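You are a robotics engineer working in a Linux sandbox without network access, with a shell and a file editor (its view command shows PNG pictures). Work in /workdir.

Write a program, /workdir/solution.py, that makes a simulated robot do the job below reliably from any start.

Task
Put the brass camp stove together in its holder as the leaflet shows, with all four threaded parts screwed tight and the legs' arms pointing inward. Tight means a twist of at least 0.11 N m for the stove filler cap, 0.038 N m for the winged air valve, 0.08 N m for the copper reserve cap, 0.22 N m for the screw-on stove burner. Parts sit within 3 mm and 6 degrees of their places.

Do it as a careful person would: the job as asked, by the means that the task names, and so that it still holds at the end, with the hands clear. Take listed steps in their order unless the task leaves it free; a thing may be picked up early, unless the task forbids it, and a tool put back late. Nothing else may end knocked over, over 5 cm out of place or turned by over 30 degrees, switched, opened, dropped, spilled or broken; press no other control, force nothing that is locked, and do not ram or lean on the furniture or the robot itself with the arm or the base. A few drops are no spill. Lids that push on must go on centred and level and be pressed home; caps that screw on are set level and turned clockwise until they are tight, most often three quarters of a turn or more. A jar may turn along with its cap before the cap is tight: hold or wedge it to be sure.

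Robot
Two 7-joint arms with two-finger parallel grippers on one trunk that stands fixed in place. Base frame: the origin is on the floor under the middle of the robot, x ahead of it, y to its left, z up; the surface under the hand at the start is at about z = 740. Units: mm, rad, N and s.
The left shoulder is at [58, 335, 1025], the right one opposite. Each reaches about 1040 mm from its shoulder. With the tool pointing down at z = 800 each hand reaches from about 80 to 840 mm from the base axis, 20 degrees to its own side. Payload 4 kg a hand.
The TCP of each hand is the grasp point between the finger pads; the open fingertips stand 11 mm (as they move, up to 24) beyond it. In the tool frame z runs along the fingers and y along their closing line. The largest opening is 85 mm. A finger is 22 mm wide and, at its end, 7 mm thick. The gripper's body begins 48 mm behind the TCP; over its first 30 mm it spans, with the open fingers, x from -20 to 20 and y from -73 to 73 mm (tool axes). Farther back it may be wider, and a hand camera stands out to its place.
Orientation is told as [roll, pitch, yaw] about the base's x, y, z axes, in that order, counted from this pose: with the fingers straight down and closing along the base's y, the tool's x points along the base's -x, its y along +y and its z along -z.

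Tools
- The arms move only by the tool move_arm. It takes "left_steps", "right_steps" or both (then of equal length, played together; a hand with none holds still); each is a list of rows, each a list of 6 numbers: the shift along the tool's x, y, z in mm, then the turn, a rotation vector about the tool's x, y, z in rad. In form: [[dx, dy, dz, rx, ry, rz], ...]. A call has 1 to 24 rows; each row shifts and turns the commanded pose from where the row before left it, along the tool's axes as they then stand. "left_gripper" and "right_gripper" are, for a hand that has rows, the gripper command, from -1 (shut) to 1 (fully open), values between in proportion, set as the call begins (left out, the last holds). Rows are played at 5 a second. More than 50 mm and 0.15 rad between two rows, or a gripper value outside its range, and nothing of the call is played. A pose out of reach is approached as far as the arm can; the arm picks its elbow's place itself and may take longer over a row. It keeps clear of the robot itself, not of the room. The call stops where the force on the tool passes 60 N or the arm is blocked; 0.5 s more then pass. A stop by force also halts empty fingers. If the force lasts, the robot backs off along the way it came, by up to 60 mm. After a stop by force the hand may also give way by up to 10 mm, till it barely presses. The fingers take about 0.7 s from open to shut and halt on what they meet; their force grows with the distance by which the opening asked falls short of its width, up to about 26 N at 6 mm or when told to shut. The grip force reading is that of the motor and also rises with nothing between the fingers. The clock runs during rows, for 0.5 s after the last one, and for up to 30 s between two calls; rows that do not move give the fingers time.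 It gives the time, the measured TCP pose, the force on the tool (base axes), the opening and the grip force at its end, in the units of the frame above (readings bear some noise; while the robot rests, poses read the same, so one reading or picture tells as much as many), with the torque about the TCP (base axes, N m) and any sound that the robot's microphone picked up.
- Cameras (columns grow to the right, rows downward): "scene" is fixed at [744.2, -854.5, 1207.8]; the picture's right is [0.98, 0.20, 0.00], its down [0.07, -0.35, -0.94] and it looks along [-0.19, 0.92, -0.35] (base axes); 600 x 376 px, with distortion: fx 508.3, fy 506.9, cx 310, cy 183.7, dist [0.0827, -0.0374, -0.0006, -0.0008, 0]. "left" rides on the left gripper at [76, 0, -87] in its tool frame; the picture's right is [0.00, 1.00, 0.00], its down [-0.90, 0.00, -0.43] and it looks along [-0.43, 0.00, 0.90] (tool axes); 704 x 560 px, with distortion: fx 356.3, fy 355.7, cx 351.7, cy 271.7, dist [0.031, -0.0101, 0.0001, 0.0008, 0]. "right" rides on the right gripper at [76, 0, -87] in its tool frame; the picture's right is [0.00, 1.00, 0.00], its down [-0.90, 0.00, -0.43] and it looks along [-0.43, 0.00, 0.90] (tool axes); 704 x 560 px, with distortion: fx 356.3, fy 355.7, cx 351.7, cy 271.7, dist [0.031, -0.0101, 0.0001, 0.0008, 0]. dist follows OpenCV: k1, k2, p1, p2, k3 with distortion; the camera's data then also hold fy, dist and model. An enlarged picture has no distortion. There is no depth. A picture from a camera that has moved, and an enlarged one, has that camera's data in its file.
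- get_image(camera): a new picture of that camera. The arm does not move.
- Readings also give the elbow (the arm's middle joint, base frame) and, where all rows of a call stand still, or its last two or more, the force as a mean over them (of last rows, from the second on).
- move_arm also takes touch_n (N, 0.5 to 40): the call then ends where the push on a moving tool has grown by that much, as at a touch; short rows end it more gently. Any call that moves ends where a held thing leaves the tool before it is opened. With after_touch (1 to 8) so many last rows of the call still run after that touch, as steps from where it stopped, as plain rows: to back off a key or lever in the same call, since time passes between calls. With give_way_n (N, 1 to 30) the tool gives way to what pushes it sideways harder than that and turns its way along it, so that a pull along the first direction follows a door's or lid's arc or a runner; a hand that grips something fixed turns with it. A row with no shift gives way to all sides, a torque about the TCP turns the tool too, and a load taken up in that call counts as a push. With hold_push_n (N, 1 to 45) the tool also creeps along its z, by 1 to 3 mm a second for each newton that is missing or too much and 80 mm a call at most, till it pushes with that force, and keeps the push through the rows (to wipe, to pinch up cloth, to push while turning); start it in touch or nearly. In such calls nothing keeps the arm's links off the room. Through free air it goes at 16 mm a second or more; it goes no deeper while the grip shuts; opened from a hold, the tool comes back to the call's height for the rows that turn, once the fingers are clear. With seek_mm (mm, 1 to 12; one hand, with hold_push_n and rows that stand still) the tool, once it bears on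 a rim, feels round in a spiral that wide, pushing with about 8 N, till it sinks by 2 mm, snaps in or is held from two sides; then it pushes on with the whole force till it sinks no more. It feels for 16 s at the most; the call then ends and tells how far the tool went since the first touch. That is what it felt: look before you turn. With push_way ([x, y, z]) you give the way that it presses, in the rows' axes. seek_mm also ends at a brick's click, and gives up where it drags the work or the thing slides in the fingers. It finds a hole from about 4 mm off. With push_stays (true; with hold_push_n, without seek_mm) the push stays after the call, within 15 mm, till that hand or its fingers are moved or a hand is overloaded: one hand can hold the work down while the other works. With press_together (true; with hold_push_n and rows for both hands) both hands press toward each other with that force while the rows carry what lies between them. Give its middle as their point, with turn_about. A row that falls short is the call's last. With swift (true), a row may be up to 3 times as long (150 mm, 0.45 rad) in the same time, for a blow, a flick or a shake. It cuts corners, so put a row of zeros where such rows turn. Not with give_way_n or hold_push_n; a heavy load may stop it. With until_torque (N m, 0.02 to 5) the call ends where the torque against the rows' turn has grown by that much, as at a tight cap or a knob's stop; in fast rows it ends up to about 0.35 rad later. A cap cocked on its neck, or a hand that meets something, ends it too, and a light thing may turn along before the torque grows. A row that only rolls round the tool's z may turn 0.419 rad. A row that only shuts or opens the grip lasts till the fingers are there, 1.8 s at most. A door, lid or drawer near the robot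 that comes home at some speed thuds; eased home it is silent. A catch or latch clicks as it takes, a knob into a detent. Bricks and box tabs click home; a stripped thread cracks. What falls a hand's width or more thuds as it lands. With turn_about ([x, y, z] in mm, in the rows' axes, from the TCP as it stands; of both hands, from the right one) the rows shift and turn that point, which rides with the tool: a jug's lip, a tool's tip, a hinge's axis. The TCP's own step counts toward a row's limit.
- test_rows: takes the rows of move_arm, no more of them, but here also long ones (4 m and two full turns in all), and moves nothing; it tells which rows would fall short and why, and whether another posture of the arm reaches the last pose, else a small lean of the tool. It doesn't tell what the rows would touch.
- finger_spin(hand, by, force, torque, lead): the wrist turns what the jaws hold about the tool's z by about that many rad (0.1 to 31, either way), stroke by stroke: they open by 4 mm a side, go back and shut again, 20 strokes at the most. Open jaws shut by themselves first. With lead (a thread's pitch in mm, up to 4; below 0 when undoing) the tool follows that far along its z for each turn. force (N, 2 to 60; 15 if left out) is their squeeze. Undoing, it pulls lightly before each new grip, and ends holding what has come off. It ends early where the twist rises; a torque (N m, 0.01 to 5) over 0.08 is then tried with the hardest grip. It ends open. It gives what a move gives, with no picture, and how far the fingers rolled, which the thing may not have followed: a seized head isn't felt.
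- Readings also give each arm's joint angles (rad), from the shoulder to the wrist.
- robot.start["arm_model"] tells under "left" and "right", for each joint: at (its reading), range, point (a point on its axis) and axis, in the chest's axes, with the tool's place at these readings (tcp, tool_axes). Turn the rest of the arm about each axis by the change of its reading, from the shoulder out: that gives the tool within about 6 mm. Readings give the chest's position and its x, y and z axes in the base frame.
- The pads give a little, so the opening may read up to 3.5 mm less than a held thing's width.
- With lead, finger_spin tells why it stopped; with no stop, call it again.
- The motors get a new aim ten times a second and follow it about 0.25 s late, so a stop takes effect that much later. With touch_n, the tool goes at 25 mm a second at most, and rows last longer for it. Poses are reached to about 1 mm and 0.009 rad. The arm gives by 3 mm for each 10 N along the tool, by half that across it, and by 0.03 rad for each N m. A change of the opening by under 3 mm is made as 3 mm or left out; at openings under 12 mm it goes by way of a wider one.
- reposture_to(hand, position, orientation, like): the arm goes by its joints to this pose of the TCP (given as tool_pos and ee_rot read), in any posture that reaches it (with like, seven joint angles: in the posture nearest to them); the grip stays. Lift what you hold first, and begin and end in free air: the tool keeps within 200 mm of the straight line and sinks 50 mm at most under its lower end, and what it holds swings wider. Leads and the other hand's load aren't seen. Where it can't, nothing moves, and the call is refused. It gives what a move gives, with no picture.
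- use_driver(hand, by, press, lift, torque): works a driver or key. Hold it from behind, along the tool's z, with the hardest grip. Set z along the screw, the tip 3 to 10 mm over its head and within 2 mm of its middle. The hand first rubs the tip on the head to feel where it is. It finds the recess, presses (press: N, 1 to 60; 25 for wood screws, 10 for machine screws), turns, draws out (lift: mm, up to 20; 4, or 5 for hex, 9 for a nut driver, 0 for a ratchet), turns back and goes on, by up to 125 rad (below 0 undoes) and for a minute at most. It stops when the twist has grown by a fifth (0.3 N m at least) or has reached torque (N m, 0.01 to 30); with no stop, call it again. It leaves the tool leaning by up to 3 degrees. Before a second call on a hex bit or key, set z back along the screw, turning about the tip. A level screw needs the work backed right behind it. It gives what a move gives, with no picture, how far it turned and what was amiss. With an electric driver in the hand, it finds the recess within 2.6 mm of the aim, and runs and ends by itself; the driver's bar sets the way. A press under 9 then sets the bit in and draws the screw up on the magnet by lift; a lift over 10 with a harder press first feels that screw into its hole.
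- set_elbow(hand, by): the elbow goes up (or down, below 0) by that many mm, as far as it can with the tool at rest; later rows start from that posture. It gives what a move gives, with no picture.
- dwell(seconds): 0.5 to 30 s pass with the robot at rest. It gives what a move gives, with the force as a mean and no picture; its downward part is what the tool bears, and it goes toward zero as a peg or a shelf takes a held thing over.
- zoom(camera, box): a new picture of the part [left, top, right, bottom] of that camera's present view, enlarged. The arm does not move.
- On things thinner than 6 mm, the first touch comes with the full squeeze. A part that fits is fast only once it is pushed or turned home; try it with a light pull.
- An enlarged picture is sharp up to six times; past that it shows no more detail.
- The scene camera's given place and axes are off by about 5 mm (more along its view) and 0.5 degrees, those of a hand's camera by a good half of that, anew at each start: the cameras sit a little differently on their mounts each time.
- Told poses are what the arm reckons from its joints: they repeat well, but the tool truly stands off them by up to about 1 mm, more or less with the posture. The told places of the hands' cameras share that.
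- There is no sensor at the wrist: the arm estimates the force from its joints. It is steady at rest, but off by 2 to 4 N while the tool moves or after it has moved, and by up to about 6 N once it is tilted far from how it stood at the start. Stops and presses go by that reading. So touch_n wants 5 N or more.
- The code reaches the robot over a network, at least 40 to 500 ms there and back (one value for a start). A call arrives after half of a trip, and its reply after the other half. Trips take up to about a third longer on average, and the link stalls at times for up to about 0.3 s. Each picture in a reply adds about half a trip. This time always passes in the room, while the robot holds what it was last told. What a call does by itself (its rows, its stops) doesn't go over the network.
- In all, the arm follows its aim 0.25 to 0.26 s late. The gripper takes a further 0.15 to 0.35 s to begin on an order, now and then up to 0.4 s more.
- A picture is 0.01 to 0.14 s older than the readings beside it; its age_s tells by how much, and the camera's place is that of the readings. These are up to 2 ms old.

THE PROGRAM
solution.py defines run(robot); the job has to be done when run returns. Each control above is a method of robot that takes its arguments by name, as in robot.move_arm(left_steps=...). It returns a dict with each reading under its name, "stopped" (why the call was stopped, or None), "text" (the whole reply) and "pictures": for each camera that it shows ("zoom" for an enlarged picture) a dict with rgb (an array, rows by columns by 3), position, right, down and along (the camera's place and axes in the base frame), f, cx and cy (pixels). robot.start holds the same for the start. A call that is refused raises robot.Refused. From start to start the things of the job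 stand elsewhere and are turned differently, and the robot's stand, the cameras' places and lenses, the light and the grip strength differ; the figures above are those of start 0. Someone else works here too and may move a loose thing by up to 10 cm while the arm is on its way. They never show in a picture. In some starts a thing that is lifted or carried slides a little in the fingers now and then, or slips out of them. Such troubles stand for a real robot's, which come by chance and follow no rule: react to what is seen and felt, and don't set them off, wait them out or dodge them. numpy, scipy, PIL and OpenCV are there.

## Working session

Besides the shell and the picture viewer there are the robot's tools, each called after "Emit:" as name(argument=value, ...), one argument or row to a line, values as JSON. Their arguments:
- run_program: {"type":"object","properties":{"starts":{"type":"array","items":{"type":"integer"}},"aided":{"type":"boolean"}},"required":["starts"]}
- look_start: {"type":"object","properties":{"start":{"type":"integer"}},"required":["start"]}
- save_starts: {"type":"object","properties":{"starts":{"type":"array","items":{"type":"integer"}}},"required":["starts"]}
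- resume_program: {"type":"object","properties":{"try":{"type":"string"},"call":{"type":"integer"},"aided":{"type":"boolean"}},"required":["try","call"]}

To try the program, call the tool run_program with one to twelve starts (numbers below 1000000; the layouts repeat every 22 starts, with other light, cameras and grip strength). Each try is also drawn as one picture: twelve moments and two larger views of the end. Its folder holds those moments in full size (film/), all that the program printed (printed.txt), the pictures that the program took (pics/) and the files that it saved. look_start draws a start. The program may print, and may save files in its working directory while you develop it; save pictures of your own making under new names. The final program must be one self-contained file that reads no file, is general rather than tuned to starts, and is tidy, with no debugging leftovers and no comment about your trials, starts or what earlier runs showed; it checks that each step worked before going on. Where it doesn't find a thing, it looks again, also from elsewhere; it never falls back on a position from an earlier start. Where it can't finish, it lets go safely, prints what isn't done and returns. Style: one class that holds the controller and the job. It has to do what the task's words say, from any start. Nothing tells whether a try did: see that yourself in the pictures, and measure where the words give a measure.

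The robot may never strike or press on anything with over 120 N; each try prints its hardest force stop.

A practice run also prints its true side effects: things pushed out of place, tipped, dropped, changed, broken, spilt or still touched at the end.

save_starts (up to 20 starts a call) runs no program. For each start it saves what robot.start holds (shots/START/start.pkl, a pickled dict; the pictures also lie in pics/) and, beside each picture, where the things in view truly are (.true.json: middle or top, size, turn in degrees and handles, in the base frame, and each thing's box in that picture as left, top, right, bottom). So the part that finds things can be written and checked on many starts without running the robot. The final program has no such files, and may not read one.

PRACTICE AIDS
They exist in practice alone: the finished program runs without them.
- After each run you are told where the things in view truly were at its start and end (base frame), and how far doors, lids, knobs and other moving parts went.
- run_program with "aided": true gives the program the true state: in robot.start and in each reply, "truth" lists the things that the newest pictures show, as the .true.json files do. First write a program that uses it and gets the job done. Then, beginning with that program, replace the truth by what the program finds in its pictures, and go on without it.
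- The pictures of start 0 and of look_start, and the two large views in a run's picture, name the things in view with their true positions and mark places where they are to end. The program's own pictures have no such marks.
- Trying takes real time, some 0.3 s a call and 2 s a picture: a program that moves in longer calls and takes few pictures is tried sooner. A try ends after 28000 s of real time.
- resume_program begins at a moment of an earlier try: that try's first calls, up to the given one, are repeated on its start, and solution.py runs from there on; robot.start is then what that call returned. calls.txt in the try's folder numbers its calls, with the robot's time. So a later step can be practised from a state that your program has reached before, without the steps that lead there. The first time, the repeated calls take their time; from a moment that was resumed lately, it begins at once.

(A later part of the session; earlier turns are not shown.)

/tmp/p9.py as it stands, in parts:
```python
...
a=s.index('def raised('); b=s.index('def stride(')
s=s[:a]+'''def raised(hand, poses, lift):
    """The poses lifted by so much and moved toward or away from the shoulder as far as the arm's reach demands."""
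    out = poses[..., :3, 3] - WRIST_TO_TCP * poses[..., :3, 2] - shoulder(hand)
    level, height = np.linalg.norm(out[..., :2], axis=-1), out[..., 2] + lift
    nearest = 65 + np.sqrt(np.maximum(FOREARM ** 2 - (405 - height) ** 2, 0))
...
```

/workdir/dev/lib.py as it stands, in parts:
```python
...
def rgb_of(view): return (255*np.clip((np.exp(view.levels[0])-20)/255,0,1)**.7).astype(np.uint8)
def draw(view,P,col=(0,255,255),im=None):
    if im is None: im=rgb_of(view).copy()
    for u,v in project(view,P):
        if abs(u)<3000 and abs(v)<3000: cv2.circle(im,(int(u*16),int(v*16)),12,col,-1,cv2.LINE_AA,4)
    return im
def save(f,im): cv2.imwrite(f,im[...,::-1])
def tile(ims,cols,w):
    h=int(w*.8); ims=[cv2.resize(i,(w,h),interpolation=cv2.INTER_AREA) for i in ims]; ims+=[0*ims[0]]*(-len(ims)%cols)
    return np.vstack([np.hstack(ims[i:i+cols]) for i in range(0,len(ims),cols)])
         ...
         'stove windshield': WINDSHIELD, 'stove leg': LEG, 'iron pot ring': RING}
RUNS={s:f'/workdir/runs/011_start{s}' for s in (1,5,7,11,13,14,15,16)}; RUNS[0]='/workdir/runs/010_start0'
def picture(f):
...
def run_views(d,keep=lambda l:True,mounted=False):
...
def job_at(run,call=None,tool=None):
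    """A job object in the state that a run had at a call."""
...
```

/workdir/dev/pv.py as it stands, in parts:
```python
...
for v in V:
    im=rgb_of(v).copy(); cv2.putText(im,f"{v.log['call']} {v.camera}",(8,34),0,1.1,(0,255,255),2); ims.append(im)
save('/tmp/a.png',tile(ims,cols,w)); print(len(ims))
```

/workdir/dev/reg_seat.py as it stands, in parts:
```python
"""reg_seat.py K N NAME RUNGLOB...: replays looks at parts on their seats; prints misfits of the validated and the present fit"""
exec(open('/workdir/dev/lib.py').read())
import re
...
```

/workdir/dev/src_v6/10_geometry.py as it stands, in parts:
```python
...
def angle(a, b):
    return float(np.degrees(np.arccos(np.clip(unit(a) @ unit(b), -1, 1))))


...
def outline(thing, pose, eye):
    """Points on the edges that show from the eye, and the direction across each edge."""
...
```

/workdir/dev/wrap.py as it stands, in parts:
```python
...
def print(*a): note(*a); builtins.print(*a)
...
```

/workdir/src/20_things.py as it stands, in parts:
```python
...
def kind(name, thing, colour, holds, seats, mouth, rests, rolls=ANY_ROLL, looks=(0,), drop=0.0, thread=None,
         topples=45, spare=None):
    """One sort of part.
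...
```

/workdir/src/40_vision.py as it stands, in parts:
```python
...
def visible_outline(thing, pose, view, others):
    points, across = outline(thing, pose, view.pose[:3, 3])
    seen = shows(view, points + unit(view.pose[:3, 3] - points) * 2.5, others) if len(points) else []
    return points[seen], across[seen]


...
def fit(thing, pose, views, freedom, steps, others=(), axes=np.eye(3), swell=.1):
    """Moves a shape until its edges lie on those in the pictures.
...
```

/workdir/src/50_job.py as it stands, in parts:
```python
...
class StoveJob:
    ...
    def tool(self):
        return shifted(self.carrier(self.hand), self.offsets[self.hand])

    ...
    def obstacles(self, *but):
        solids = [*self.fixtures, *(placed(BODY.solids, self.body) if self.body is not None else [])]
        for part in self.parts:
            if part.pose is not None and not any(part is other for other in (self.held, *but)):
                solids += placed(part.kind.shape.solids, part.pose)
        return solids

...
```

```bash
cd /workdir && cat src/40_vision.py
```

```text
# ---------------------------------------------------------------- finding shapes in pictures

CELL = 2.5


def make_view(picture, screen=()):
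    """A picture ready for measuring; screen holds the solids of the hand that may be in it."""
    u, _, v = np.linalg.svd(np.c_[picture["right"], picture["down"], picture["along"]])
    levels = [cv2.GaussianBlur(np.log(picture["rgb"].astype(np.float32) + 20), (0, 0), .6)]
    for _ in range(4):
        levels.append(cv2.pyrDown(levels[-1]))
    return Record(pose=frame(picture["position"], u @ v), levels=levels, maps={}, white=np.zeros(3), screen=screen,
                  f=np.array([picture["f"], picture.get("fy", picture["f"])]),
                  centre=np.array([picture["cx"], picture["cy"]]), bend=picture.get("dist", (0, 0))[:2],
                  size=np.array(picture["rgb"].shape[1::-1]))


def project(view, points):
    p = (points - view.pose[:3, 3]) @ view.pose[:3, :3]
    flat = p[..., :2] / np.maximum(p[..., 2:], 1)
    r2 = np.minimum((flat * flat).sum(-1, keepdims=True), 2)
    return flat * (1 + view.bend[0] * r2 + view.bend[1] * r2 * r2) * view.f + view.centre


def shows(view, points, others=()):
    """Tells for each point whether it lies in the picture with nothing before it."""
    uv = project(view, points)
    seen = ((uv > 3) & (uv < view.size - 4)).all(1)
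    if seen.any():
        seen[seen] = ~hidden([*view.screen, *others], points[seen], view.pose[:3, 3])
    return seen


def pixel_size(view, point):
    return max((point - view.pose[:3, 3]) @ view.pose[:3, 2], 50) / view.f[0]


def level_for(view, point, millimetres):
    return int(np.clip(np.log2(millimetres / pixel_size(view, point)) + .3, 0, 4))


def sample(image, uv):
    grid = uv.reshape(-1, uv.shape[-2], 2).astype(np.float32)
    values = cv2.remap(image, grid, None, cv2.INTER_LINEAR, borderMode=cv2.BORDER_REPLICATE)
    return values.reshape(*uv.shape[:-1], -1)


def in_the_way(view, point, size, solids):
    """Those solids that stand near the line of sight to a thing of this size."""
    line = point + np.linspace(0, 1, 16)[:, None] * unit(view.pose[:3, 3] - point) * 240
    return [s for s in solids if distance([s], line).min() < size + 10]


def visible_outline(thing, pose, view, others):
    points, across = outline(thing, pose, view.pose[:3, 3])
    seen = shows(view, points + unit(view.pose[:3, 3] - points) * 2.5, others) if len(points) else []
    return points[seen], across[seen]


def edges_near(view, points, across, step):
    """Offsets and strengths of the picture's edges on short lines across the given edge points."""
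    middle = points.mean(0)
    step = max(step, .75 * pixel_size(view, middle))
    level = level_for(view, middle, step)
    along = np.cross(unit(view.pose[:3, 3] - points), across)
    k = np.arange(-9, 10)
    uv = project(view, points)
    du, dv = (project(view, points + way * step) - uv for way in (across, along))
    grid = uv[:, None, None] + k[:, None, None] * du[:, None, None] + np.arange(-2, 3)[:, None] * dv[:, None, None]
    values = sample(view.levels[level], grid.reshape(len(points), -1, 2) / 2 ** level)
    values = values.reshape(len(points), len(k), 5, 3).mean(2)
    slope = np.linalg.norm(values[:, 2:] - values[:, :-2], axis=-1)
    a, b, c = slope[:, 1:-3], slope[:, 2:-2], slope[:, 3:-1]
    rise = np.maximum(b - np.minimum(slope[:, :-4], slope[:, 4:]), 0) * ((b >= a) & (b > c))
    offsets = (k[3:-3] + np.clip(.5 * (a - c) / np.minimum(a - 2 * b + c, -1e-6), -.5, .5)) * step
    return offsets, rise ** 2 / (rise ** 2 + .06 ** 2), step


def fit(thing, pose, views, freedom, steps, others=(), axes=np.eye(3), swell=.1):
    """Moves a shape until its edges lie on those in the pictures.

    freedom is how far it may be off: three shifts (mm) and three turns (degrees), in the given axes;
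    swell is how much wider or narrower than it is the shape may look.
    The result tells the share of its edges that were found, and their surplus over those that were not.
    """
    stiff = (np.r_[np.array(freedom) * np.repeat([1, np.pi / 180], 3), swell] + 1e-5) ** -2
    size = np.linalg.norm(thing.points - thing.middle, axis=1).max()
    blocks = [in_the_way(view, apply(pose, thing.middle), size, others) for view in views]
    moved = np.zeros(7)
    for step in steps:
        middle = apply(pose, thing.middle)
        rows = []
        for view, block in zip(views, blocks):
            points, across = visible_outline(thing, pose, view, block)
            if len(points) > 5:
                offsets, strengths, used = edges_near(view, points, across, step)
                rows.append(np.c_[across @ axes, np.cross(points - middle, across) @ axes, np.ones(len(points)),
                                  np.full(len(points), used), offsets, strengths])
        if not rows:
            return Record(pose=pose, share=0.0, surplus=0.0, count=0)
        rates, used, offsets, strengths = np.split(np.vstack(rows), [7, 8, 21], axis=1)
        change = np.zeros(7)
        for width in (2.4, 1.8, 1.4, 1.1, 1.0):
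            pull = strengths * np.exp(-.5 * ((offsets - (rates @ change)[:, None]) / (width * used)) ** 2)
            total = pull.sum(1)
            weight = total / (total + .15) / (4 * used[:, 0] ** 2)
            aim = (pull * offsets).sum(1) / (total + 1e-9)
            change = np.linalg.solve(rates.T @ (rates * weight[:, None]) + np.diag(stiff),
                                     rates.T @ (weight * aim) - stiff * moved)
        moved[:6] += change[:6]
        turn = Rotation.from_rotvec(axes @ change[3:6]).as_matrix()
        pose = frame(middle + axes @ change[:3], turn) @ frame(-middle) @ pose
    found = pull.max(1)
    return Record(pose=pose, share=float(found.mean()), surplus=float((found - .4).sum()), count=len(found))


def edge_maps(view, level):
    """For eight directions, how much each pixel looks like an edge across that direction."""
    if level not in view.maps:
        gx, gy = (cv2.Sobel(view.levels[level], -1, *order) / 4 for order in ((1, 0), (0, 1)))
        xx, xy, yy = (gx * gx).sum(2), (gx * gy).sum(2), (gy * gy).sum(2)
        power = xx + yy + 1e-9
        maps = [((xx * c * c + 2 * xy * c * s + yy * s * s) / power) ** 4 * power / (power + .12 ** 2)
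                for c, s in ((np.cos(at), np.sin(at)) for at in np.arange(8) * np.pi / 8)]
        view.maps[level] = np.pad(255 * np.array(maps), ((0, 0), (1, 1), (1, 1)), constant_values=50).astype(np.uint8)
    return view.maps[level]


def search(thing, poses, shifts, views, grain, others=(), keep=4):
    """Tries each pose with each shift and gives the best few; grain is the spacing of the shifts."""
    middle = apply(poses[0], thing.middle) + shifts.mean(0)
    size = np.linalg.norm(thing.points - thing.middle, axis=1).max()
    blocks = [in_the_way(view, middle, size, others) for view in views]
    ranked = []
    for pose in poses:
        total, weight = np.zeros(len(shifts)), .3
        for view, block in zip(views, blocks):
            points, across = outline(thing, pose, view.pose[:3, 3])
            every = max(1, len(points) // 70)
            points, across = points[::every], across[::every]
            seen = shows(view, points + unit(view.pose[:3, 3] - points) * (2.5 + 2 * grain), block)
            if seen.sum() < 6:
                continue
            points, across = points[seen], across[seen]
            level = level_for(view, middle, grain * .7)
            maps = edge_maps(view, level)
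            way = project(view, points + across) - project(view, points)
            bins = np.round(np.arctan2(way[:, 1], way[:, 0]) * 8 / np.pi).astype(int) % 8
            uv = np.clip(project(view, points + shifts[:, None]) / 2 ** level + 1.5, 0,
                         np.array(maps.shape[:0:-1]) - 1).astype(int)
            total += maps[bins, uv[..., 1], uv[..., 0]].sum(1) / 255 / len(seen)
            weight += seen.mean()
        ranked.append((total.max() / weight, shifted(pose, shifts[total.argmax()])))
    ranked.sort(key=lambda entry: -entry[0])
    return [Record(pose=pose, share=share) for share, pose in ranked[:keep]]


def colours(view, points, millimetres):
    """Log colours at the points, with the camera's cast taken out."""
    level = level_for(view, points.mean(0), millimetres)
    uv = project(view, points) / 2 ** level
    rows = np.resize(uv, (-(-len(uv) // 500), 500, 2))
    return sample(view.levels[level], rows).reshape(-1, 3)[:len(uv)] - view.white


def greyest(logs):
    """The middle colour of the greyer half of these."""
    strength = np.linalg.norm(logs - logs.mean(1, keepdims=True), axis=1)
    return np.median(logs[strength <= np.median(strength)], axis=0)


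def likeness(colour, logs):
    """How well log colours, counted from the table's grey, suit a material: from 0 to 1."""
    def above(value, limit, soft):
        return 1 / (1 + np.exp(np.clip((limit - value) / soft, -30, 30)))

    red, yellow, light = logs[:, 0] - logs[:, 1], logs[:, 1] - logs[:, 2], logs.mean(1)
    gold, warmth = yellow - 1.5 * red, red + yellow
    return {"brass": lambda: above(gold, .12, .025) * above(yellow, .25, .04),
            "copper": lambda: above(-gold, .2, .03) * above(red, .2, .03),
            "black": lambda: above(-light, .45, .06) * above(-warmth, -.15, .04),
            "steel": lambda: above(-abs(gold), -.16, .025) * above(-warmth, -.55, .06),
            "wood": lambda: above(warmth, .22, .04) * above(-abs(gold), -.14, .025),
            "green": lambda: above(-red, .15, .03),
            "paper": lambda: above(light, .12, .04) * above(-warmth, -.18, .04)}[colour]()


def vote(colour, points, views, millimetres, others=()):
    """How well each point shows a material in those pictures that see it, and how many do."""
    total, count = np.zeros(len(points)), np.zeros(len(points))
    for view in views:
        seen = shows(view, points, others)
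        if seen.any():
            total[seen] += likeness(colour, colours(view, points[seen], millimetres))
            count += seen
    return total, count


def tint(thing, colour, pose, views, others=()):
    """The share of a thing that shows its colour."""
    total, count = vote(colour, apply(pose, thing.core), views, 1, others)
    return total.sum() / (count.sum() + 3)


def peaks(scores, places, apart, count):
    """Indices of the best places that lie so far apart."""
    scores, found = scores.copy(), []
    while len(found) < count and scores.max(initial=0) > 0:
        found.append(scores.argmax())
        scores[np.linalg.norm(places - places[found[-1]], axis=1) < apart] = 0
    return found


def find_large(thing, colour, base, views, others=(), tries=5):
    """A thing that stands level with its origin at this height, anywhere before the robot."""
    xs, ys = np.arange(100, 1200, 10.0), np.arange(-650, 650, 10.0)
    places, maps = lattice(xs, ys), {}
    layers = np.round(thing.core[:, 2] / 25) * 25
    for layer in set(layers):
        points = places + Z * (base + layer)
        total, count = vote(colour, points, views, 6, others)
        maps[layer] = (total / (count + 1) * (distance(others, points) > 0)).reshape(len(xs), -1)
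    scores = []
    for yaw in range(0, 360, 10):
        cells = np.round(apply(turned(Z, yaw), thing.core)[:, :2] / 10).astype(int)
        scores.append(sum(np.roll(maps[layer], -cell, (0, 1)) for layer, cell in zip(layers, cells)).ravel())
    found, scores = [], np.array(scores)
    for at in peaks(scores.max(0), places, 80, tries):
        poses = [frame(places[at] + Z * base) @ turned(Z, yaw) for yaw in range(0, 360, 6)]
        found += search(thing, poses, lattice(spread(66, 6), spread(66, 6)), views, 7, others, 3)
    fits = [fit(thing, each.pose, views, (12, 12, 0, 0, 0, 6), (4, 3, 2, 1.5, 1.5), others) for each in found]
    for each in fits:
        each.score = each.share * each.count / (each.count + len(thing.edges) / 4) \
            * tint(thing, colour, each.pose, views, others) ** .5
    return sorted(fits, key=lambda each: -each.score)


def find_leaflet(views, others):
    """The leaflet's pose: of the likely ones that with most paper just inside its outline and least just outside."""
    border = LEAFLET.points
    inward = unit(LEAFLET.middle - border)

    def framing(found):
        inside, outside = (vote("paper", apply(found.pose, border + inward * by), views, 4, others) for by in (12, -20))
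        return inside[0].sum() / (inside[1].sum() + 50) - outside[0].sum() / (outside[1].sum() + 1)

    return max(find_large(LEAFLET, "paper", TABLE, views, others, 8), key=lambda each: framing(each) + each.score).pose


def mount_by_fingers(views, mount):
    """A hand camera's pose in the tool frame, as far as its pictures of the fully open fingers tell."""
    half, tip = FULL_OPENING / 2, fingertip(FULL_OPENING)
    side = [(11, tip - PAD_LENGTH), *((8 + 3 * x, tip - 3 + 3 * z) for x, z, _ in circle(12)[:4])]
    side += [(-x, z) for x, z in reversed(side)]
    fingers = shape([prism(side, at, at + 7, pose=turned(X, 90)) for at in (half, -half - 7)], 1)
    views = [Record(**{**vars(view), "pose": mount, "screen": ()}) for view in views]
    found = search(fingers, [np.eye(4)], lattice(spread(12, 1.5), spread(12, 1.5), spread(18, 3)) @ mount[:3, :3].T,
                   views, 1.5)[0]
    return np.linalg.inv(fit(fingers, found.pose, views, (3, 3, 5, .4, .4, .4), (1.5, 1, .6, .4, .3, .3)).pose) @ mount


def calibrate(views, body, by_fingers):
    """The body's pose and a hand camera's pose in the tool frame, from its pictures of the body from many sides."""
    marks, tips = lattice((-60, 60), (-60, 60), (50, 90)), lattice([0], (-45, 45))
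    fits = [fit(BODY, body, [view], (6, 6, 6, 1, 1, 2), (2.5, 1.8, 1.2, .8, .5, .4, .3)) for view in views]
    seen = [project(view, apply(found.pose, marks)) for view, found in zip(views, fits)]

    def unpack(x):
        mount = CAMERA @ frame(x[4:7], Rotation.from_rotvec(x[7:] / 500).as_matrix())
        for view in views:
            view.pose = view.carrier @ mount
        return frame((*body[:2, 3] + x[1:3], BODY_FOOT + x[3]), body[:3, :3]) @ turned(Z, x[0]), mount

    def misses(x):
        pose, mount = unpack(x)
        points = apply(pose, marks)
        off_tips = (apply(np.linalg.inv(mount), tips) - apply(np.linalg.inv(by_fingers), tips)) * [3, 3, 1.2]
        off_body = [(project(view, points) - uv).ravel() * pixel_size(view, points[0]) * found.share
                    for view, found, uv in zip(views, fits, seen)]
        return np.concatenate([x[3:] / [2, 6, 6, 6, 3, 3, 3], off_tips.ravel(), *off_body])

    return unpack(optimize.least_squares(misses, np.zeros(10), loss="soft_l1", f_scale=.5).x)


def lying(kind, rests, step):
    """Turns that tilt and roll a part as listed and point it every way, about step degrees apart."""
    turns = []
    for tilt, roll in rests:
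        count = int(360 * np.sin(np.radians(tilt)) / step)
        ways = np.arange(count) * 360 / count if count else kind.looks
        turns += [turned(Z, way) @ turned(Y, tilt) @ turned(Z, roll) @ frame(-kind.shape.middle) for way in ways]
    return turns


def in_the_open(kind, pose, solids):
    """The share of a part that lies outside the solids."""
    return (distance(solids, apply(pose, kind.shape.core)) > 0).mean()


def best_fits(kind, found, views, grain, others, rough=True):
    """Fits a part from each of these finds, rough or nearly exact; the fits that explain most come first."""
    freedom = np.repeat([2 * grain, np.degrees(3 * grain / kind.size)], 3) if rough else (1, 1, 1, 1, 1, 4)
    steps = grain * np.array([.6, .45, .3, .2, .15] if rough else [.25, .2, .15, .15])
    fits = [fit(kind.shape, each.pose, views, freedom, steps, others) for each in found]
    for each in fits:
        each.tint = tint(kind.shape, kind.colour, each.pose, views, others)
        each.score = each.share * each.count / (each.count + len(kind.shape.edges) / 8) * min(1, .2 + 1.3 * each.tint)
        each.score *= max(1 - 2 * (heights(kind, each.pose, others) < -.5 - grain).mean(), .4)
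        each.score *= np.interp(in_the_open(kind, each.pose, others), (.6, .78), (.5, 1))
    return sorted(fits, key=lambda each: -each.score)


def closest_fit(kind, pose, views, others):
    """The pose of a part in close pictures: as expected if that fits well, else any way it may lie there."""
    pose = shifted(pose, Z * max(-np.percentile(heights(kind, pose, others), 10), 0))
    found = best_fits(kind, [Record(pose=pose)], views, 2, others)
    if kind.thread and found[0].score < .6 and pose[2, 2] > .99:
        poses = [plumb(pose) @ turned(Z, roll) for roll in spread(12, 3)]
        upright = search(kind.shape, poses, lattice(*[spread(3.6, .6)] * 3), views, .7, others)
        upright = best_fits(kind, upright, views, 2, others, rough=False)
        found = upright if upright[0].score > found[0].score - .02 else found
    shifts = lattice(spread(12, 2), spread(12, 2), spread(6, 2))
    middle = frame(apply(pose, kind.shape.middle))
    leaning = [(tilt, roll) for tilt in np.linspace(0, 180, 9)[1:-1] for roll in (kind.looks if kind is VALVE else [0])]
    for rests, step in ((kind.rests, np.clip(340 / kind.size, 5, 22)), (leaning, 22)):
        if found[0].score < .5:
            poses = [middle @ turn for turn in lying(kind, rests, step)]
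            found += best_fits(kind, search(kind.shape, poses, shifts, views, 2, others, 5), views, 2, others)
            found.sort(key=lambda each: -each.score)
    best, lead = found[0], 1
    if kind in (RESERVE, INNER, OUTER, CUP, WINDSHIELD):
        flipped = Record(pose=best.pose @ frame(2 * kind.shape.middle) @ turned(X, 180))
        both = [best, *best_fits(kind, [flipped], views, 2, others)]
        signs = [right_way_round(kind, each, views, others) for each in both]
        best, lead = both[np.argmax(signs)], np.ptp(signs)
    best.sure = lead > .12
    return best


def right_way_round(kind, found, views, others):
    """How much speaks for a fit of a round part, against the same fit end for end."""
    if kind is CUP:
        return found.share + .04 * found.pose[2, 2]
    if kind is WINDSHIELD:
        return 1.5 * holes_below(found.pose, views, others)
    return mouth_below(kind, found.pose, views, others)


def mouth_below(kind, pose, views, others):
    """How much the pictures speak for a cap's mouth being at the lower end of this pose, not at the upper one."""
    total, out = 0.0, circle(36)
    for view, (z, way) in itertools.product(views, ((0, -1), (2 * kind.shape.middle[2], 1))):
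        points = apply(pose, out * kind.shape.solids[0].bore + Z * z)
        sights = unit(view.pose[:3, 3] - points)
        facing = way * sights @ pose[:3, 2]
        seen = (facing > .1) & shows(view, points + way * pose[:3, 2], others)
        if seen.sum() > 5:
            across = unit(np.cross(np.cross(out, Z) @ pose[:3, :3].T, sights))
            offsets, strengths, step = edges_near(view, points[seen], across[seen], .35)
            rim = (strengths * np.exp(-(offsets / step) ** 2 / 8)).max(1)
            total -= way * facing[seen] @ (rim - .5) / len(points)
    return total


def holes_below(pose, views, others):
    """How much the windshield's wall looks perforated near its lower end."""
    changes = [0.0]
    for view, radius, height in itertools.product(views, (27.2, 29.3), (9, 11, 16, 18)):
        points = apply(pose, circle(120) * radius + Z * height)
        seen = shows(view, points, [*others, *placed(WINDSHIELD.shape.solids, pose)])
        light = colours(view, points, .5).mean(1)
        changes += list(abs(light - np.roll(light, 2))[seen & np.roll(seen, 2)])
    return np.percentile(changes, 85)


def held_fit(kind, tool, in_hand, views, others):
    """The pose of a part between the fingers, where it can only slide and turn along the pads."""
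    fine = fit(kind.shape, tool @ in_hand, views, (1, .3, 2, .5, 3, 1), (1.2, .8, .5, .3, .25), others, tool[:3, :3])
    poses = [tool @ turned(Y, pivot) @ in_hand for pivot in spread(24, min(6, 200 / kind.size))]
    shifts = lattice(spread(10, 2), [0], spread(14, 2)) @ tool[:3, :3].T
    slid = [fit(kind.shape, each.pose, views, (3, .3, 3, .5, 5, 1), (1.5, 1, .6, .3, .25), others, tool[:3, :3])
            for each in search(kind.shape, poses, shifts, views, 2, others, 2)]
    best = max(slid, key=lambda each: each.surplus)
    return best if best.share > max(1.15 * fine.share, .33) and best.surplus > fine.surplus else fine


def squeezed(planned, actual):
    """A part's pose in the hand once the pads have centred it as planned; along the pads it stays as it was."""
    off = np.linalg.inv(planned) @ actual
    planned = planned @ turned(Z, heading(off[:3, 0] + np.cross(off[:3, 1], Z)))
    off = actual @ np.linalg.inv(planned)
    return frame(off[:3, 3] * [1, 0, 1]) @ turned(Y, np.degrees(turn_between(np.eye(4), off)[1])) @ planned


def ground(solids, places):
    """The places, set down on the highest wide top under each."""
    places = np.c_[places[:, :2], np.full(len(places), TABLE)]
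    for s in solids:
        if s.radius > 100 and s.pose[2, 2] > .99 and s.z[1] - s.z[0] < 20:
            top = s.pose[2, 3] + s.z[1]
            places[(distance([s], places * [1, 1, 0] + Z * (top - .5)) < 0) & (places[:, 2] < top), 2] = top
    return places


def heights(kind, pose, solids):
    """How high the points of a part lie over the tops under them."""
    points = apply(pose, kind.shape.points)
    return (points - ground(solids, points))[:, 2]


def standing_out(image, mask):
    """How far each cell's colour is from the usual one near it; cells at the mask's rim are not judged."""
    filled = np.where(mask[..., None], image, np.median(image[mask], axis=0))
    usual = cv2.medianBlur(np.clip(filled * 80 + 128.5, 0, 255).astype(np.uint8), 39) / 80 - 1.6
    return np.where(cv2.erode(mask.astype(np.uint8), np.ones((5, 5))), np.linalg.norm(image - usual, axis=2), np.inf)


def chart(views, middle, reach, solids):
    """A map of the flat tops round a place: what each picture shows there and how much that stands out in all."""
    axis = spread(reach, CELL)
    places = ground(solids, middle + lattice(axis, axis)).reshape(len(axis), -1, 3)
    odd, layers = np.full(places.shape[:2], np.inf), []
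    for view in views:
        seen = shows(view, places.reshape(-1, 3) + Z, solids).reshape(odd.shape)
        if seen.any():
            image = np.zeros(places.shape, np.float32)
            image[seen] = colours(view, places[seen], CELL * .7)
            layers.append((seen, image[seen]))
            for top in set(places[seen, 2]):
                odd = np.minimum(odd, standing_out(image, seen & (places[..., 2] == top)))
    return Record(places=places, layers=layers, odd=np.where(odd < 9, np.clip(odd / .25, 0, 1), .4))


def coloured(area, colour):
    """How well each cell of a chart shows a material."""
    total, count = np.zeros(area.odd.shape), np.full(area.odd.shape, .3)
    for seen, logs in area.layers:
        total[seen] += likeness(colour, logs)
        count += seen
    return total / count


def heaps(area):
    """Solids round the heaps of green cloth in a charted area."""
    cloth = cv2.morphologyEx((coloured(area, "green") > .55).astype(np.uint8), cv2.MORPH_OPEN, np.ones((5, 5)))
    count, labels = cv2.connectedComponents(cloth)
    patches = [area.places[labels == label, :2] for label in range(1, count)]
    return [prism(cells[spatial.ConvexHull(cells).vertices], TABLE, TABLE + 130)
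            for cells in patches if len(cells) > 200]


def beyond(corners, points):
    """How far each point lies outside the corners' convex outline, seen from above."""
    walls = spatial.ConvexHull(corners[:, :2]).equations
    return (points[..., :2] @ walls[:, :2].T + walls[:, 2]).max(-1)


def footprint(kind, turn):
    """A filter for a chart that answers to a part's outline with nothing round it."""
    axis = spread(kind.size + 16, CELL)
    away = beyond(apply(turn, kind.shape.points), lattice(axis, axis)).reshape(len(axis), -1)
    inside, halo = away < 1, (away > 6) & (away < 14)
    return inside / inside.sum() - .6 * halo / halo.sum()


def plugged(solids):
    return [Record(**{**vars(s), "bore": 0}) for s in solids]


def resting_turns(kind):
    """All the poses in which a part can rest on the plane z = 0 with its middle over the origin."""
    turns = lying(kind, kind.rests, np.clip(400 / kind.size, 6, 24))
    return [shifted(turn, -Z * apply(turn, kind.shape.points)[:, 2].min()) for turn in turns]


def lures(kind, area, marks, others):
    """The places in a charted area that look most like a part, each with how much it does."""
    free = np.minimum(*(distance(plugged(others), area.places + Z * height) for height in (7, 16))) > 3
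    near_kit = np.interp(beyond(marks, area.places), (60, 140), (1, .4))
    signs = coloured(area, kind.colour) * (.15 + area.odd) * free * near_kit
    lure = np.max([cv2.filter2D(signs, -1, footprint(kind, turn)) for turn in resting_turns(kind)], axis=0).ravel()
    places = area.places.reshape(-1, 3)
    best = peaks(lure, places, min(kind.size + 8, 32), 20 if kind.colour == "steel" else 6)
    return [(places[at], lure[at]) for at in best if lure[at] > .25 * lure.max()]


def hunt(kind, spots, views, others):
    """The likeliest poses of a part that rests near one of these places, one for each place."""
    turns, found = resting_turns(kind), []
    shifts = lattice(*[spread(min(6 + kind.size / 3, 21), 3)] * 2, (0, 4, 9))
    for place, lure in spots:
        near = [view for view in views if shows(view, place[None] + Z * 10)[0]]
        if near:
            poses = [shifted(turn, place) for turn in turns]
            best = best_fits(kind, search(kind.shape, poses, shifts, near, 3, others, 3), near, 3, others)[0]
            best.promise = best.score * lure ** .5 * in_the_open(kind, best.pose, plugged(others))
            found.append(best)
    middles = np.array([apply(each.pose, kind.shape.middle) for each in found])
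    return [found[at] for at in peaks(np.array([each.promise for each in found]), middles, 15, 4)]
```

```bash
cd /workdir && export OMP_NUM_THREADS=1 OPENBLAS_NUM_THREADS=1; cat > /tmp/r11.py <<'E'
exec(open('/workdir/dev/lib.py').read())
run='038_start11'
V=run_views('/workdir/runs/'+run,lambda l:l['call'] in (318,319,358,359,370,371,391,392,403,404,421,422,468,469,466,467,490,491),True)
ims=[]
for v in V:
    job=job_at(run,v.log['call']); i=2; part=job.parts[i]; kind=part.kind
    pose=v.log['parts'][i]
    for p,q in zip(job.parts,v.log['parts']): p.pose=q
    others=job.obstacles(part)
    f=fit(kind.shape,pose,[v],(2,2,.6,.3,.3,2),(1.2,.8,.5,.3,.25),others)
    print(v.log['call'],v.camera,pose[:3,3],(f.pose-pose)[:3,3],round(f.share,2),f.count, 'lean',angle(-v.tool[:3,2],Z), v.pose[:3,3])
    im=rgb_of(v).copy(); P,_=outline(kind.shape,pose,v.pose[:3,3]); draw(v,P,(0,255,255),im); P,_=visible_outline(kind.shape,f.pose,v,others); draw(v,P,(255,0,255),im)
    cv2.putText(im,f"{v.log['call']} {v.camera}",(8,34),0,1.1,(0,255,255),2); ims.append(im)
save('/tmp/a.png',tile(ims,4,450))
E
python3 /tmp/r11.py
```

```text
319 right [552.5  -82.84 756.75] [ 3.22 -2.72 -0.93] 0.51 142 lean 12.115596322571204 [ 637.26 -135.72  884.99]
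359 right [ 568.25 -138.53  749.91] [5.27 3.28 0.63] 0.7 125 lean 52.319035959778326 [ 505.99 -186.72  902.02]
371 right [ 569.07 -138.53  750.3 ] [3.99 3.56 1.99] 0.6 137 lean 44.006124810390375 [ 445.55 -249.49  804.8 ]
392 right [ 568.64 -138.54  750.2 ] [4.9  3.1  0.62] 0.7 117 lean 53.691535088848305 [ 505.52 -190.26  899.46]
404 right [ 569.09 -138.46  750.23] [4.75 4.28 2.27] 0.76 137 lean 44.11848881884885 [ 445.97 -249.46  803.87]
422 right [ 568.48 -138.52  750.23] [4.7  3.02 0.56] 0.59 125 lean 53.68667176674149 [ 502.75 -190.96  899.28]
491 right [ 704.77 -226.83  752.06] [-0.26 -1.81 -0.01] 0.02 134 lean 0.8021409131830597 [ 778.55 -246.73  911.82]
```

View /tmp/a.png

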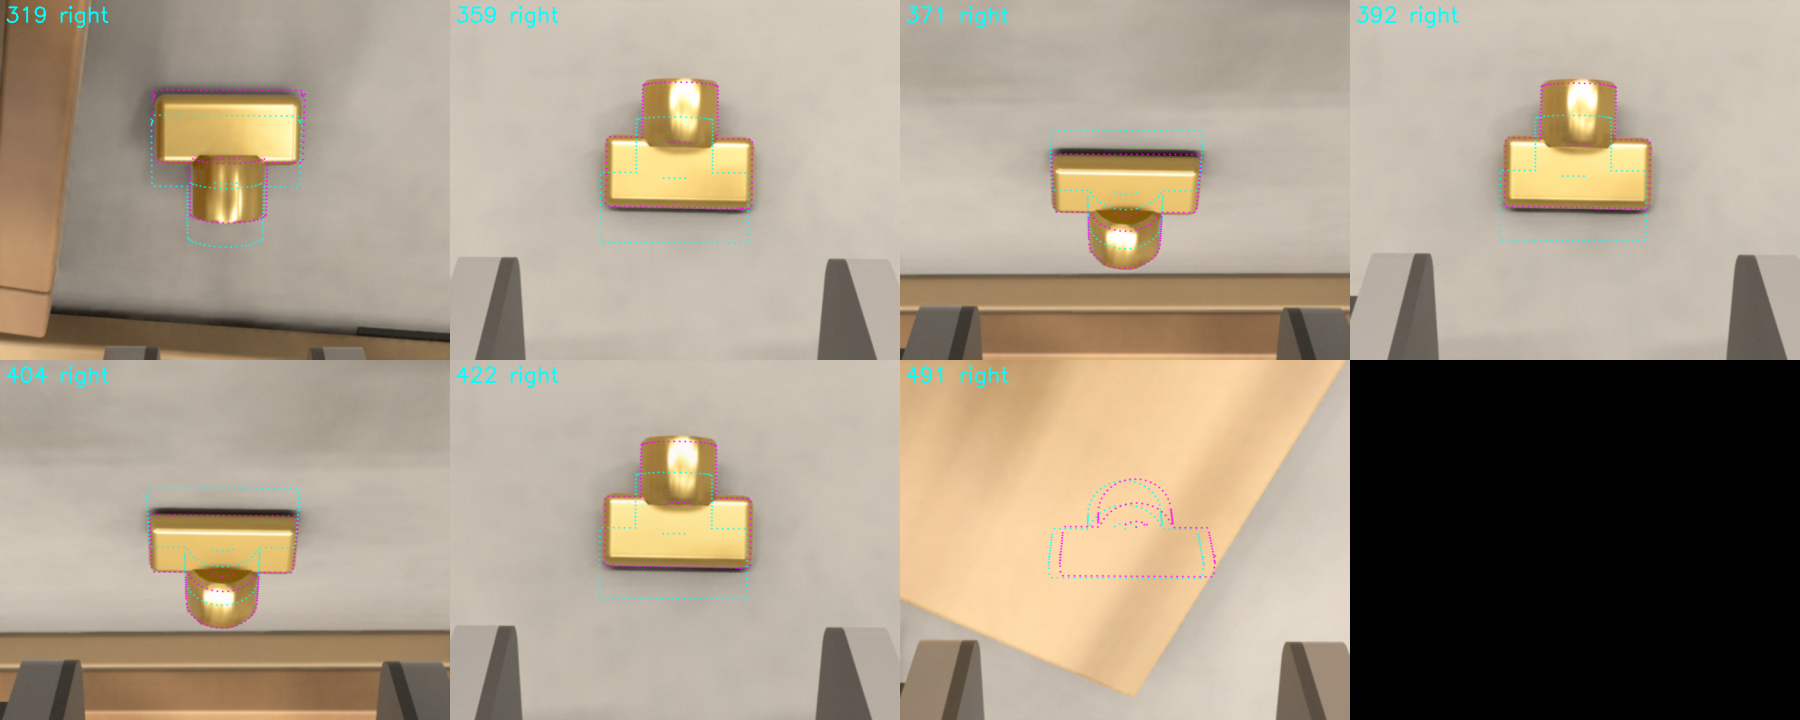

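```bash
cd /workdir && grep -h " cal " runs/038_start*/log.txt | cut -c1-150; grep -n " cal " runs/038_start11/log.txt; for r in 037 036 034 033 032; do grep -H " cal " runs/${r}_start*/log.txt 2>/dev/null | cut -c1-170; done
```

```text
  44    87 cal right [565.   57.3 748.8] [-1.9  0.  -0.2] [0.1 0.3 0.1] [0.78, 0.78, 0.76, 0.62]
  57   116 cal left [567.1  56.5 748.3] [ 0.9  0.4 -3.5] [-0.1 -0.1  0. ] [0.76, 0.77, 0.78, 0.63]
  44    82 cal right [668.7 -49.6 747.3] [-2.3 -2.2  4.6] [-0.3 -0.1 -0.2] [0.55, 0.76, 0.64, 0.67]
  57   108 cal left [671.3 -49.5 748. ] [-2.8  1.2  2. ] [-0. -0.  0.] [0.72, 0.84, 0.76, 0.61]
  44    77 cal right [565.8  56.7 748.8] [ 0.3 -1.4  1.1] [0.  0.1 0.2] [0.8, 0.75, 0.62, 0.64]
  57   104 cal left [564.6  56.1 748.9] [ 1.1 -0.2 -1.1] [-0.1 -0.2 -0.3] [0.75, 0.78, 0.77, 0.67]
  44    84 cal right [601.1 -49.7 749. ] [ 1.8 -1.1 -4.9] [-0.1  0.1  0.1] [0.74, 0.79, 0.74, 0.68]
  58   115 cal left [601.3 -49.6 748.6] [ 1.3 -2.2 -0.5] [ 0.3  0.1 -0.1] [0.71, 0.62, 0.55, 0.72]
  44    89 cal right [565.8  56.4 748.6] [ 0.5 -2.2  5.3] [-0.2  0.4  0. ] [0.75, 0.79, 0.68, 0.65]
  57   117 cal left [565.4  56.6 748.6] [-1.6 -1.7 -1.5] [-0.   0.1  0. ] [0.76, 0.76, 0.76, 0.7]
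  44    76 cal right [540.4 -10.2 748.2] [-1.2 -0.8  4. ] [ 0.   0.2 -0.1] [0.85, 0.81, 0.7, 0.54]
  57   102 cal left [539.9 -10.  748.7] [ 2.1  2.3 -1.5] [-0.2  0.1 -0.1] [0.73, 0.66, 0.73, 0.61]
  47    96 cal right [566.6 126.2 748.6] [-0.5 -1.3 -2.1] [-0.2 -0.1 -0.2] [0.69, 0.71, 0.76, 0.8]
  60   118 cal left [565.8 127.4 748.5] [0.8 1.7 5.1] [ 0.1 -0.   0. ] [0.66, 0.74, 0.74, 0.6]
  44    90 cal right [565.8  56.4 748.4] [-0.9 -4.2  2.6] [-0.  -0.   0.1] [0.68, 0.72, 0.71, 0.55]
  57   118 cal left [564.9  57.3 748.7] [ 1.2 -0.4  1.5] [-0.5  0.   0.2] [0.75, 0.77, 0.8, 0.64]
  46    82 cal right [601.5 -49.8 749.2] [ 0.4 -4.1 -4.4] [-0.1  0.2  0.1] [0.75, 0.75, 0.71, 0.63]
  60   107 cal left [601.1 -49.5 748.9] [-2.4 -4.  -8.3] [-0.1  0.2  0.1] [0.74, 0.71, 0.74, 0.79]
  44    76 cal right [671.5  21.  748.9] [ 0.5 -2.4  1.2] [ 0.  -0.1 -0.1] [0.71, 0.76, 0.64, 0.77]
  58   105 cal left [672.1  22.2 748.1] [ 0.3 -1.  -2.4] [-0.3  0.2 -0.1] [0.62, 0.67, 0.63, 0.61]
  44    86 cal right [706.4  56.6 748.9] [ 1.4 -0.4 -4.8] [ 0.1 -0.  -0. ] [0.55, 0.72, 0.52, 0.58]
  58   115 cal left [707.9  56.4 749.1] [3.  3.2 4.7] [-0.1 -0.1 -0. ] [0.69, 0.77, 0.62, 0.62]
  44    86 cal right [671.7  91.7 748.4] [-3.  -1.6 -2. ] [-0.  -0.2 -0. ] [0.63, 0.82, 0.7, 0.56]
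  58   116 cal left [671.2  90.9 748.7] [-1.9 -0.5 -0. ] [0.1 0.  0. ] [0.69, 0.74, 0.72, 0.59]
3:  44    82 cal right [668.7 -49.6 747.3] [-2.3 -2.2  4.6] [-0.3 -0.1 -0.2] [0.55, 0.76, 0.64, 0.67]
4:  57   108 cal left [671.3 -49.5 748. ] [-2.8  1.2  2. ] [-0. -0.  0.] [0.72, 0.84, 0.76, 0.61]
runs/037_start0/log.txt:  44    81 cal right [600.8  21.2 749. ] [-3.4  0.   1.8] [-0.2  0.3 -0. ] [0.68, 0.87, 0.83, 0.77]
runs/037_start0/log.txt:  57   107 cal left [601.1  21.1 749. ] [-2.3  1.8 -1.4] [-0.1  0.1  0.1] [0.8, 0.78, 0.78, 0.72]
runs/037_start1/log.txt:  44    85 cal right [564.9  57.5 748.8] [-1.9  0.  -0.3] [0.1 0.3 0.1] [0.79, 0.79, 0.77, 0.62]
runs/037_start1/log.txt:  57   113 cal left [567.   56.5 748.3] [ 1.   0.5 -3.4] [-0.  -0.1  0.1] [0.74, 0.71, 0.76, 0.54]
runs/037_start10/log.txt:  44    77 cal right [565.6  56.8 748.4] [ 0.1 -3.2  4.2] [-0.2  0.   0.1] [0.73, 0.76, 0.66, 0.6]
runs/037_start10/log.txt:  57   102 cal left [565.   55.8 748.6] [ 2.9 -0.2 -8.4] [ 0.1 -0.1 -0.2] [0.7, 0.69, 0.68, 0.43]
runs/037_start11/log.txt:  44    85 cal right [668.6 -49.7 747.6] [-2.3 -2.3  4.4] [-0.3 -0.1 -0.2] [0.51, 0.75, 0.62, 0.62]
runs/037_start11/log.txt:  57   113 cal left [671.3 -49.5 748.2] [-2.8  1.1  1.8] [-0.1 -0.   0. ] [0.68, 0.79, 0.79, 0.65]
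runs/037_start13/log.txt:  44    78 cal right [565.7  56.8 748.7] [ 0.3 -1.4  1.1] [0.  0.1 0.2] [0.8, 0.79, 0.73, 0.64]
runs/037_start13/log.txt:  57   105 cal left [564.6  56.1 748.8] [ 1.  -0.3 -1.1] [-0.1 -0.2 -0.4] [0.76, 0.78, 0.75, 0.58]
runs/037_start14/log.txt:  44    85 cal right [601.1 -49.9 749. ] [ 1.7 -1.  -4.9] [-0.1  0.1  0.1] [0.74, 0.79, 0.73, 0.67]
runs/037_start14/log.txt:  57   112 cal left [601.2 -49.3 748.6] [ 1.3 -2.4 -0.5] [ 0.2  0.  -0.1] [0.69, 0.6, 0.65, 0.64]
runs/037_start15/log.txt:  44    76 cal right [635.2  56.2 748.4] [-1.2  1.7  1.5] [-0.4 -0.  -0. ] [0.66, 0.8, 0.7, 0.75]
runs/037_start15/log.txt:  58   105 cal left [636.7  56.7 748.2] [ 1.2  2.1 -4.2] [-0.1  0.1 -0. ] [0.63, 0.65, 0.65, 0.58]
runs/037_start17/log.txt:  44    75 cal right [540.2 -10.1 748.5] [-1.1 -0.8  3.9] [-0.   0.2 -0. ] [0.85, 0.8, 0.8, 0.71]
runs/037_start17/log.txt:  57   101 cal left [539.9 -10.  748.5] [ 2.   2.4 -1.6] [-0.1  0.2 -0.1] [0.59, 0.71, 0.71, 0.62]
runs/037_start4/log.txt:  44    75 cal right [671.2  20.9 749.1] [ 0.4 -2.5  1.1] [-0.1 -0.1 -0. ] [0.73, 0.8, 0.7, 0.78]
runs/037_start4/log.txt:  58   103 cal left [672.   22.3 748.3] [ 0.3 -1.1 -2.3] [-0.3  0.2 -0. ] [0.68, 0.55, 0.52, 0.56]
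runs/037_start6/log.txt:  44    82 cal right [600.9  91.7 749. ] [-2.6  1.1 -0.3] [ 0.  -0.2 -0.1] [0.64, 0.79, 0.67, 0.8]
runs/037_start6/log.txt:  57   105 cal left [601.3  91.9 748.9] [-2.  -2.  -1.2] [ 0.2 -0.   0. ] [0.72, 0.75, 0.69, 0.6]
runs/037_start7/log.txt:  44    85 cal right [706.3  56.7 748.9] [ 1.5 -0.5 -4.8] [ 0.  -0.1 -0. ] [0.53, 0.75, 0.58, 0.57]
runs/037_start7/log.txt:  58   113 cal left [707.9  56.2 749.2] [3.  3.2 4.6] [-0.1 -0.1 -0. ] [0.7, 0.77, 0.66, 0.63]
runs/037_start8/log.txt:  44    85 cal right [600.7  92.  748.9] [ 2.   1.4 -3.2] [-0.2 -0.   0. ] [0.66, 0.74, 0.78, 0.77]
runs/037_start8/log.txt:  58   115 cal left [600.9  91.9 748.8] [-3.6 -1.1  3. ] [-0.2  0.   0. ] [0.63, 0.78, 0.73, 0.69]
runs/036_start0/log.txt:  44    81 cal right [600.8  21.3 748.8] [-3.4  0.   1.9] [-0.2  0.3 -0. ] [0.71, 0.88, 0.82, 0.77]
runs/036_start0/log.txt:  58   109 cal left [601.   21.2 748.8] [-2.3  1.9 -1.3] [-0.   0.   0.1] [0.77, 0.78, 0.76, 0.71]
runs/036_start10/log.txt:  44    78 cal right [565.5  56.6 748.4] [ 0.1 -3.2  4.2] [-0.2  0.   0.1] [0.73, 0.71, 0.65, 0.57]
runs/036_start10/log.txt:  57   103 cal left [565.1  55.7 748.5] [ 2.9 -0.3 -8.4] [ 0.1 -0.1 -0.2] [0.69, 0.74, 0.68, 0.53]
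runs/036_start12/log.txt:  44    88 cal right [601.   22.  748.8] [ 1.2  1.9 -5.7] [-0.1  0.  -0.1] [0.57, 0.75, 0.68, 0.58]
runs/036_start12/log.txt:  57   117 cal left [601.   21.9 748.7] [-0.4  0.3  0.7] [-0.2 -0.  -0. ] [0.73, 0.71, 0.7, 0.67]
runs/036_start14/log.txt:  44    85 cal right [601.1 -49.8 748.9] [ 1.8 -1.2 -4.7] [-0.2  0.   0.1] [0.68, 0.74, 0.69, 0.68]
runs/036_start14/log.txt:  57   114 cal left [601.2 -49.4 748.6] [ 1.3 -2.4 -0.5] [ 0.2  0.  -0.1] [0.66, 0.61, 0.65, 0.71]
runs/036_start2/log.txt:  46    82 cal right [601.6 -49.7 749.3] [ 0.5 -4.1 -4.6] [-0.1  0.2  0.1] [0.69, 0.76, 0.64, 0.66]
runs/036_start2/log.txt:  61   116 cal left [601.3 -49.5 748.7] [-2.4 -3.8 -8.4] [-0.1  0.2  0.1] [0.68, 0.79, 0.72, 0.76]
runs/036_start3/log.txt:  44    83 cal right [565.4  56.9 748.4] [ 0.4 -0.2 -2.7] [ 0.1 -0.  -0. ] [0.72, 0.75, 0.67, 0.59]
runs/036_start3/log.txt:  57   110 cal left [565.3  56.4 748.6] [ 0.4  0.8 -8.2] [-0.1  0.2  0.1] [0.72, 0.76, 0.79, 0.64]
runs/036_start5/log.txt:  44   103 cal right [440.3 -10.5 748.8] [-0.5  2.4  5. ] [-0.2 -0.2 -0. ] [0.82, 0.76, 0.72, 0.65]
runs/036_start5/log.txt:  57   133 cal left [440.  -10.2 748.8] [ 0.6 -0.5 -0.9] [-0.1  0.1 -0.1] [0.68, 0.74, 0.71, 0.78]
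runs/036_start6/log.txt:  44    82 cal right [601.   91.7 748.9] [-2.5  1.1 -0.3] [ 0.  -0.2 -0.1] [0.69, 0.79, 0.71, 0.81]
runs/036_start6/log.txt:  57   108 cal left [601.4  91.9 748.7] [-1.9 -2.  -1.1] [ 0.2 -0.   0. ] [0.66, 0.72, 0.72, 0.61]
runs/036_start8/log.txt:  44    83 cal right [600.8  92.  748.8] [ 2.   1.4 -3.1] [-0.2 -0.   0. ] [0.72, 0.78, 0.72, 0.78]
runs/036_start8/log.txt:  58   113 cal left [600.8  92.  748.8] [-3.6 -1.   3. ] [-0.1 -0.   0. ] [0.68, 0.76, 0.74, 0.67]
runs/036_start9/log.txt:  44    86 cal right [671.6  91.6 748.4] [-3.  -1.7 -2.1] [-0.  -0.2 -0. ] [0.63, 0.8, 0.67, 0.58]
runs/036_start9/log.txt:  58   115 cal left [671.3  90.9 748.7] [-2.1 -0.6  0.1] [0.1 0.1 0. ] [0.62, 0.68, 0.73, 0.51]
```

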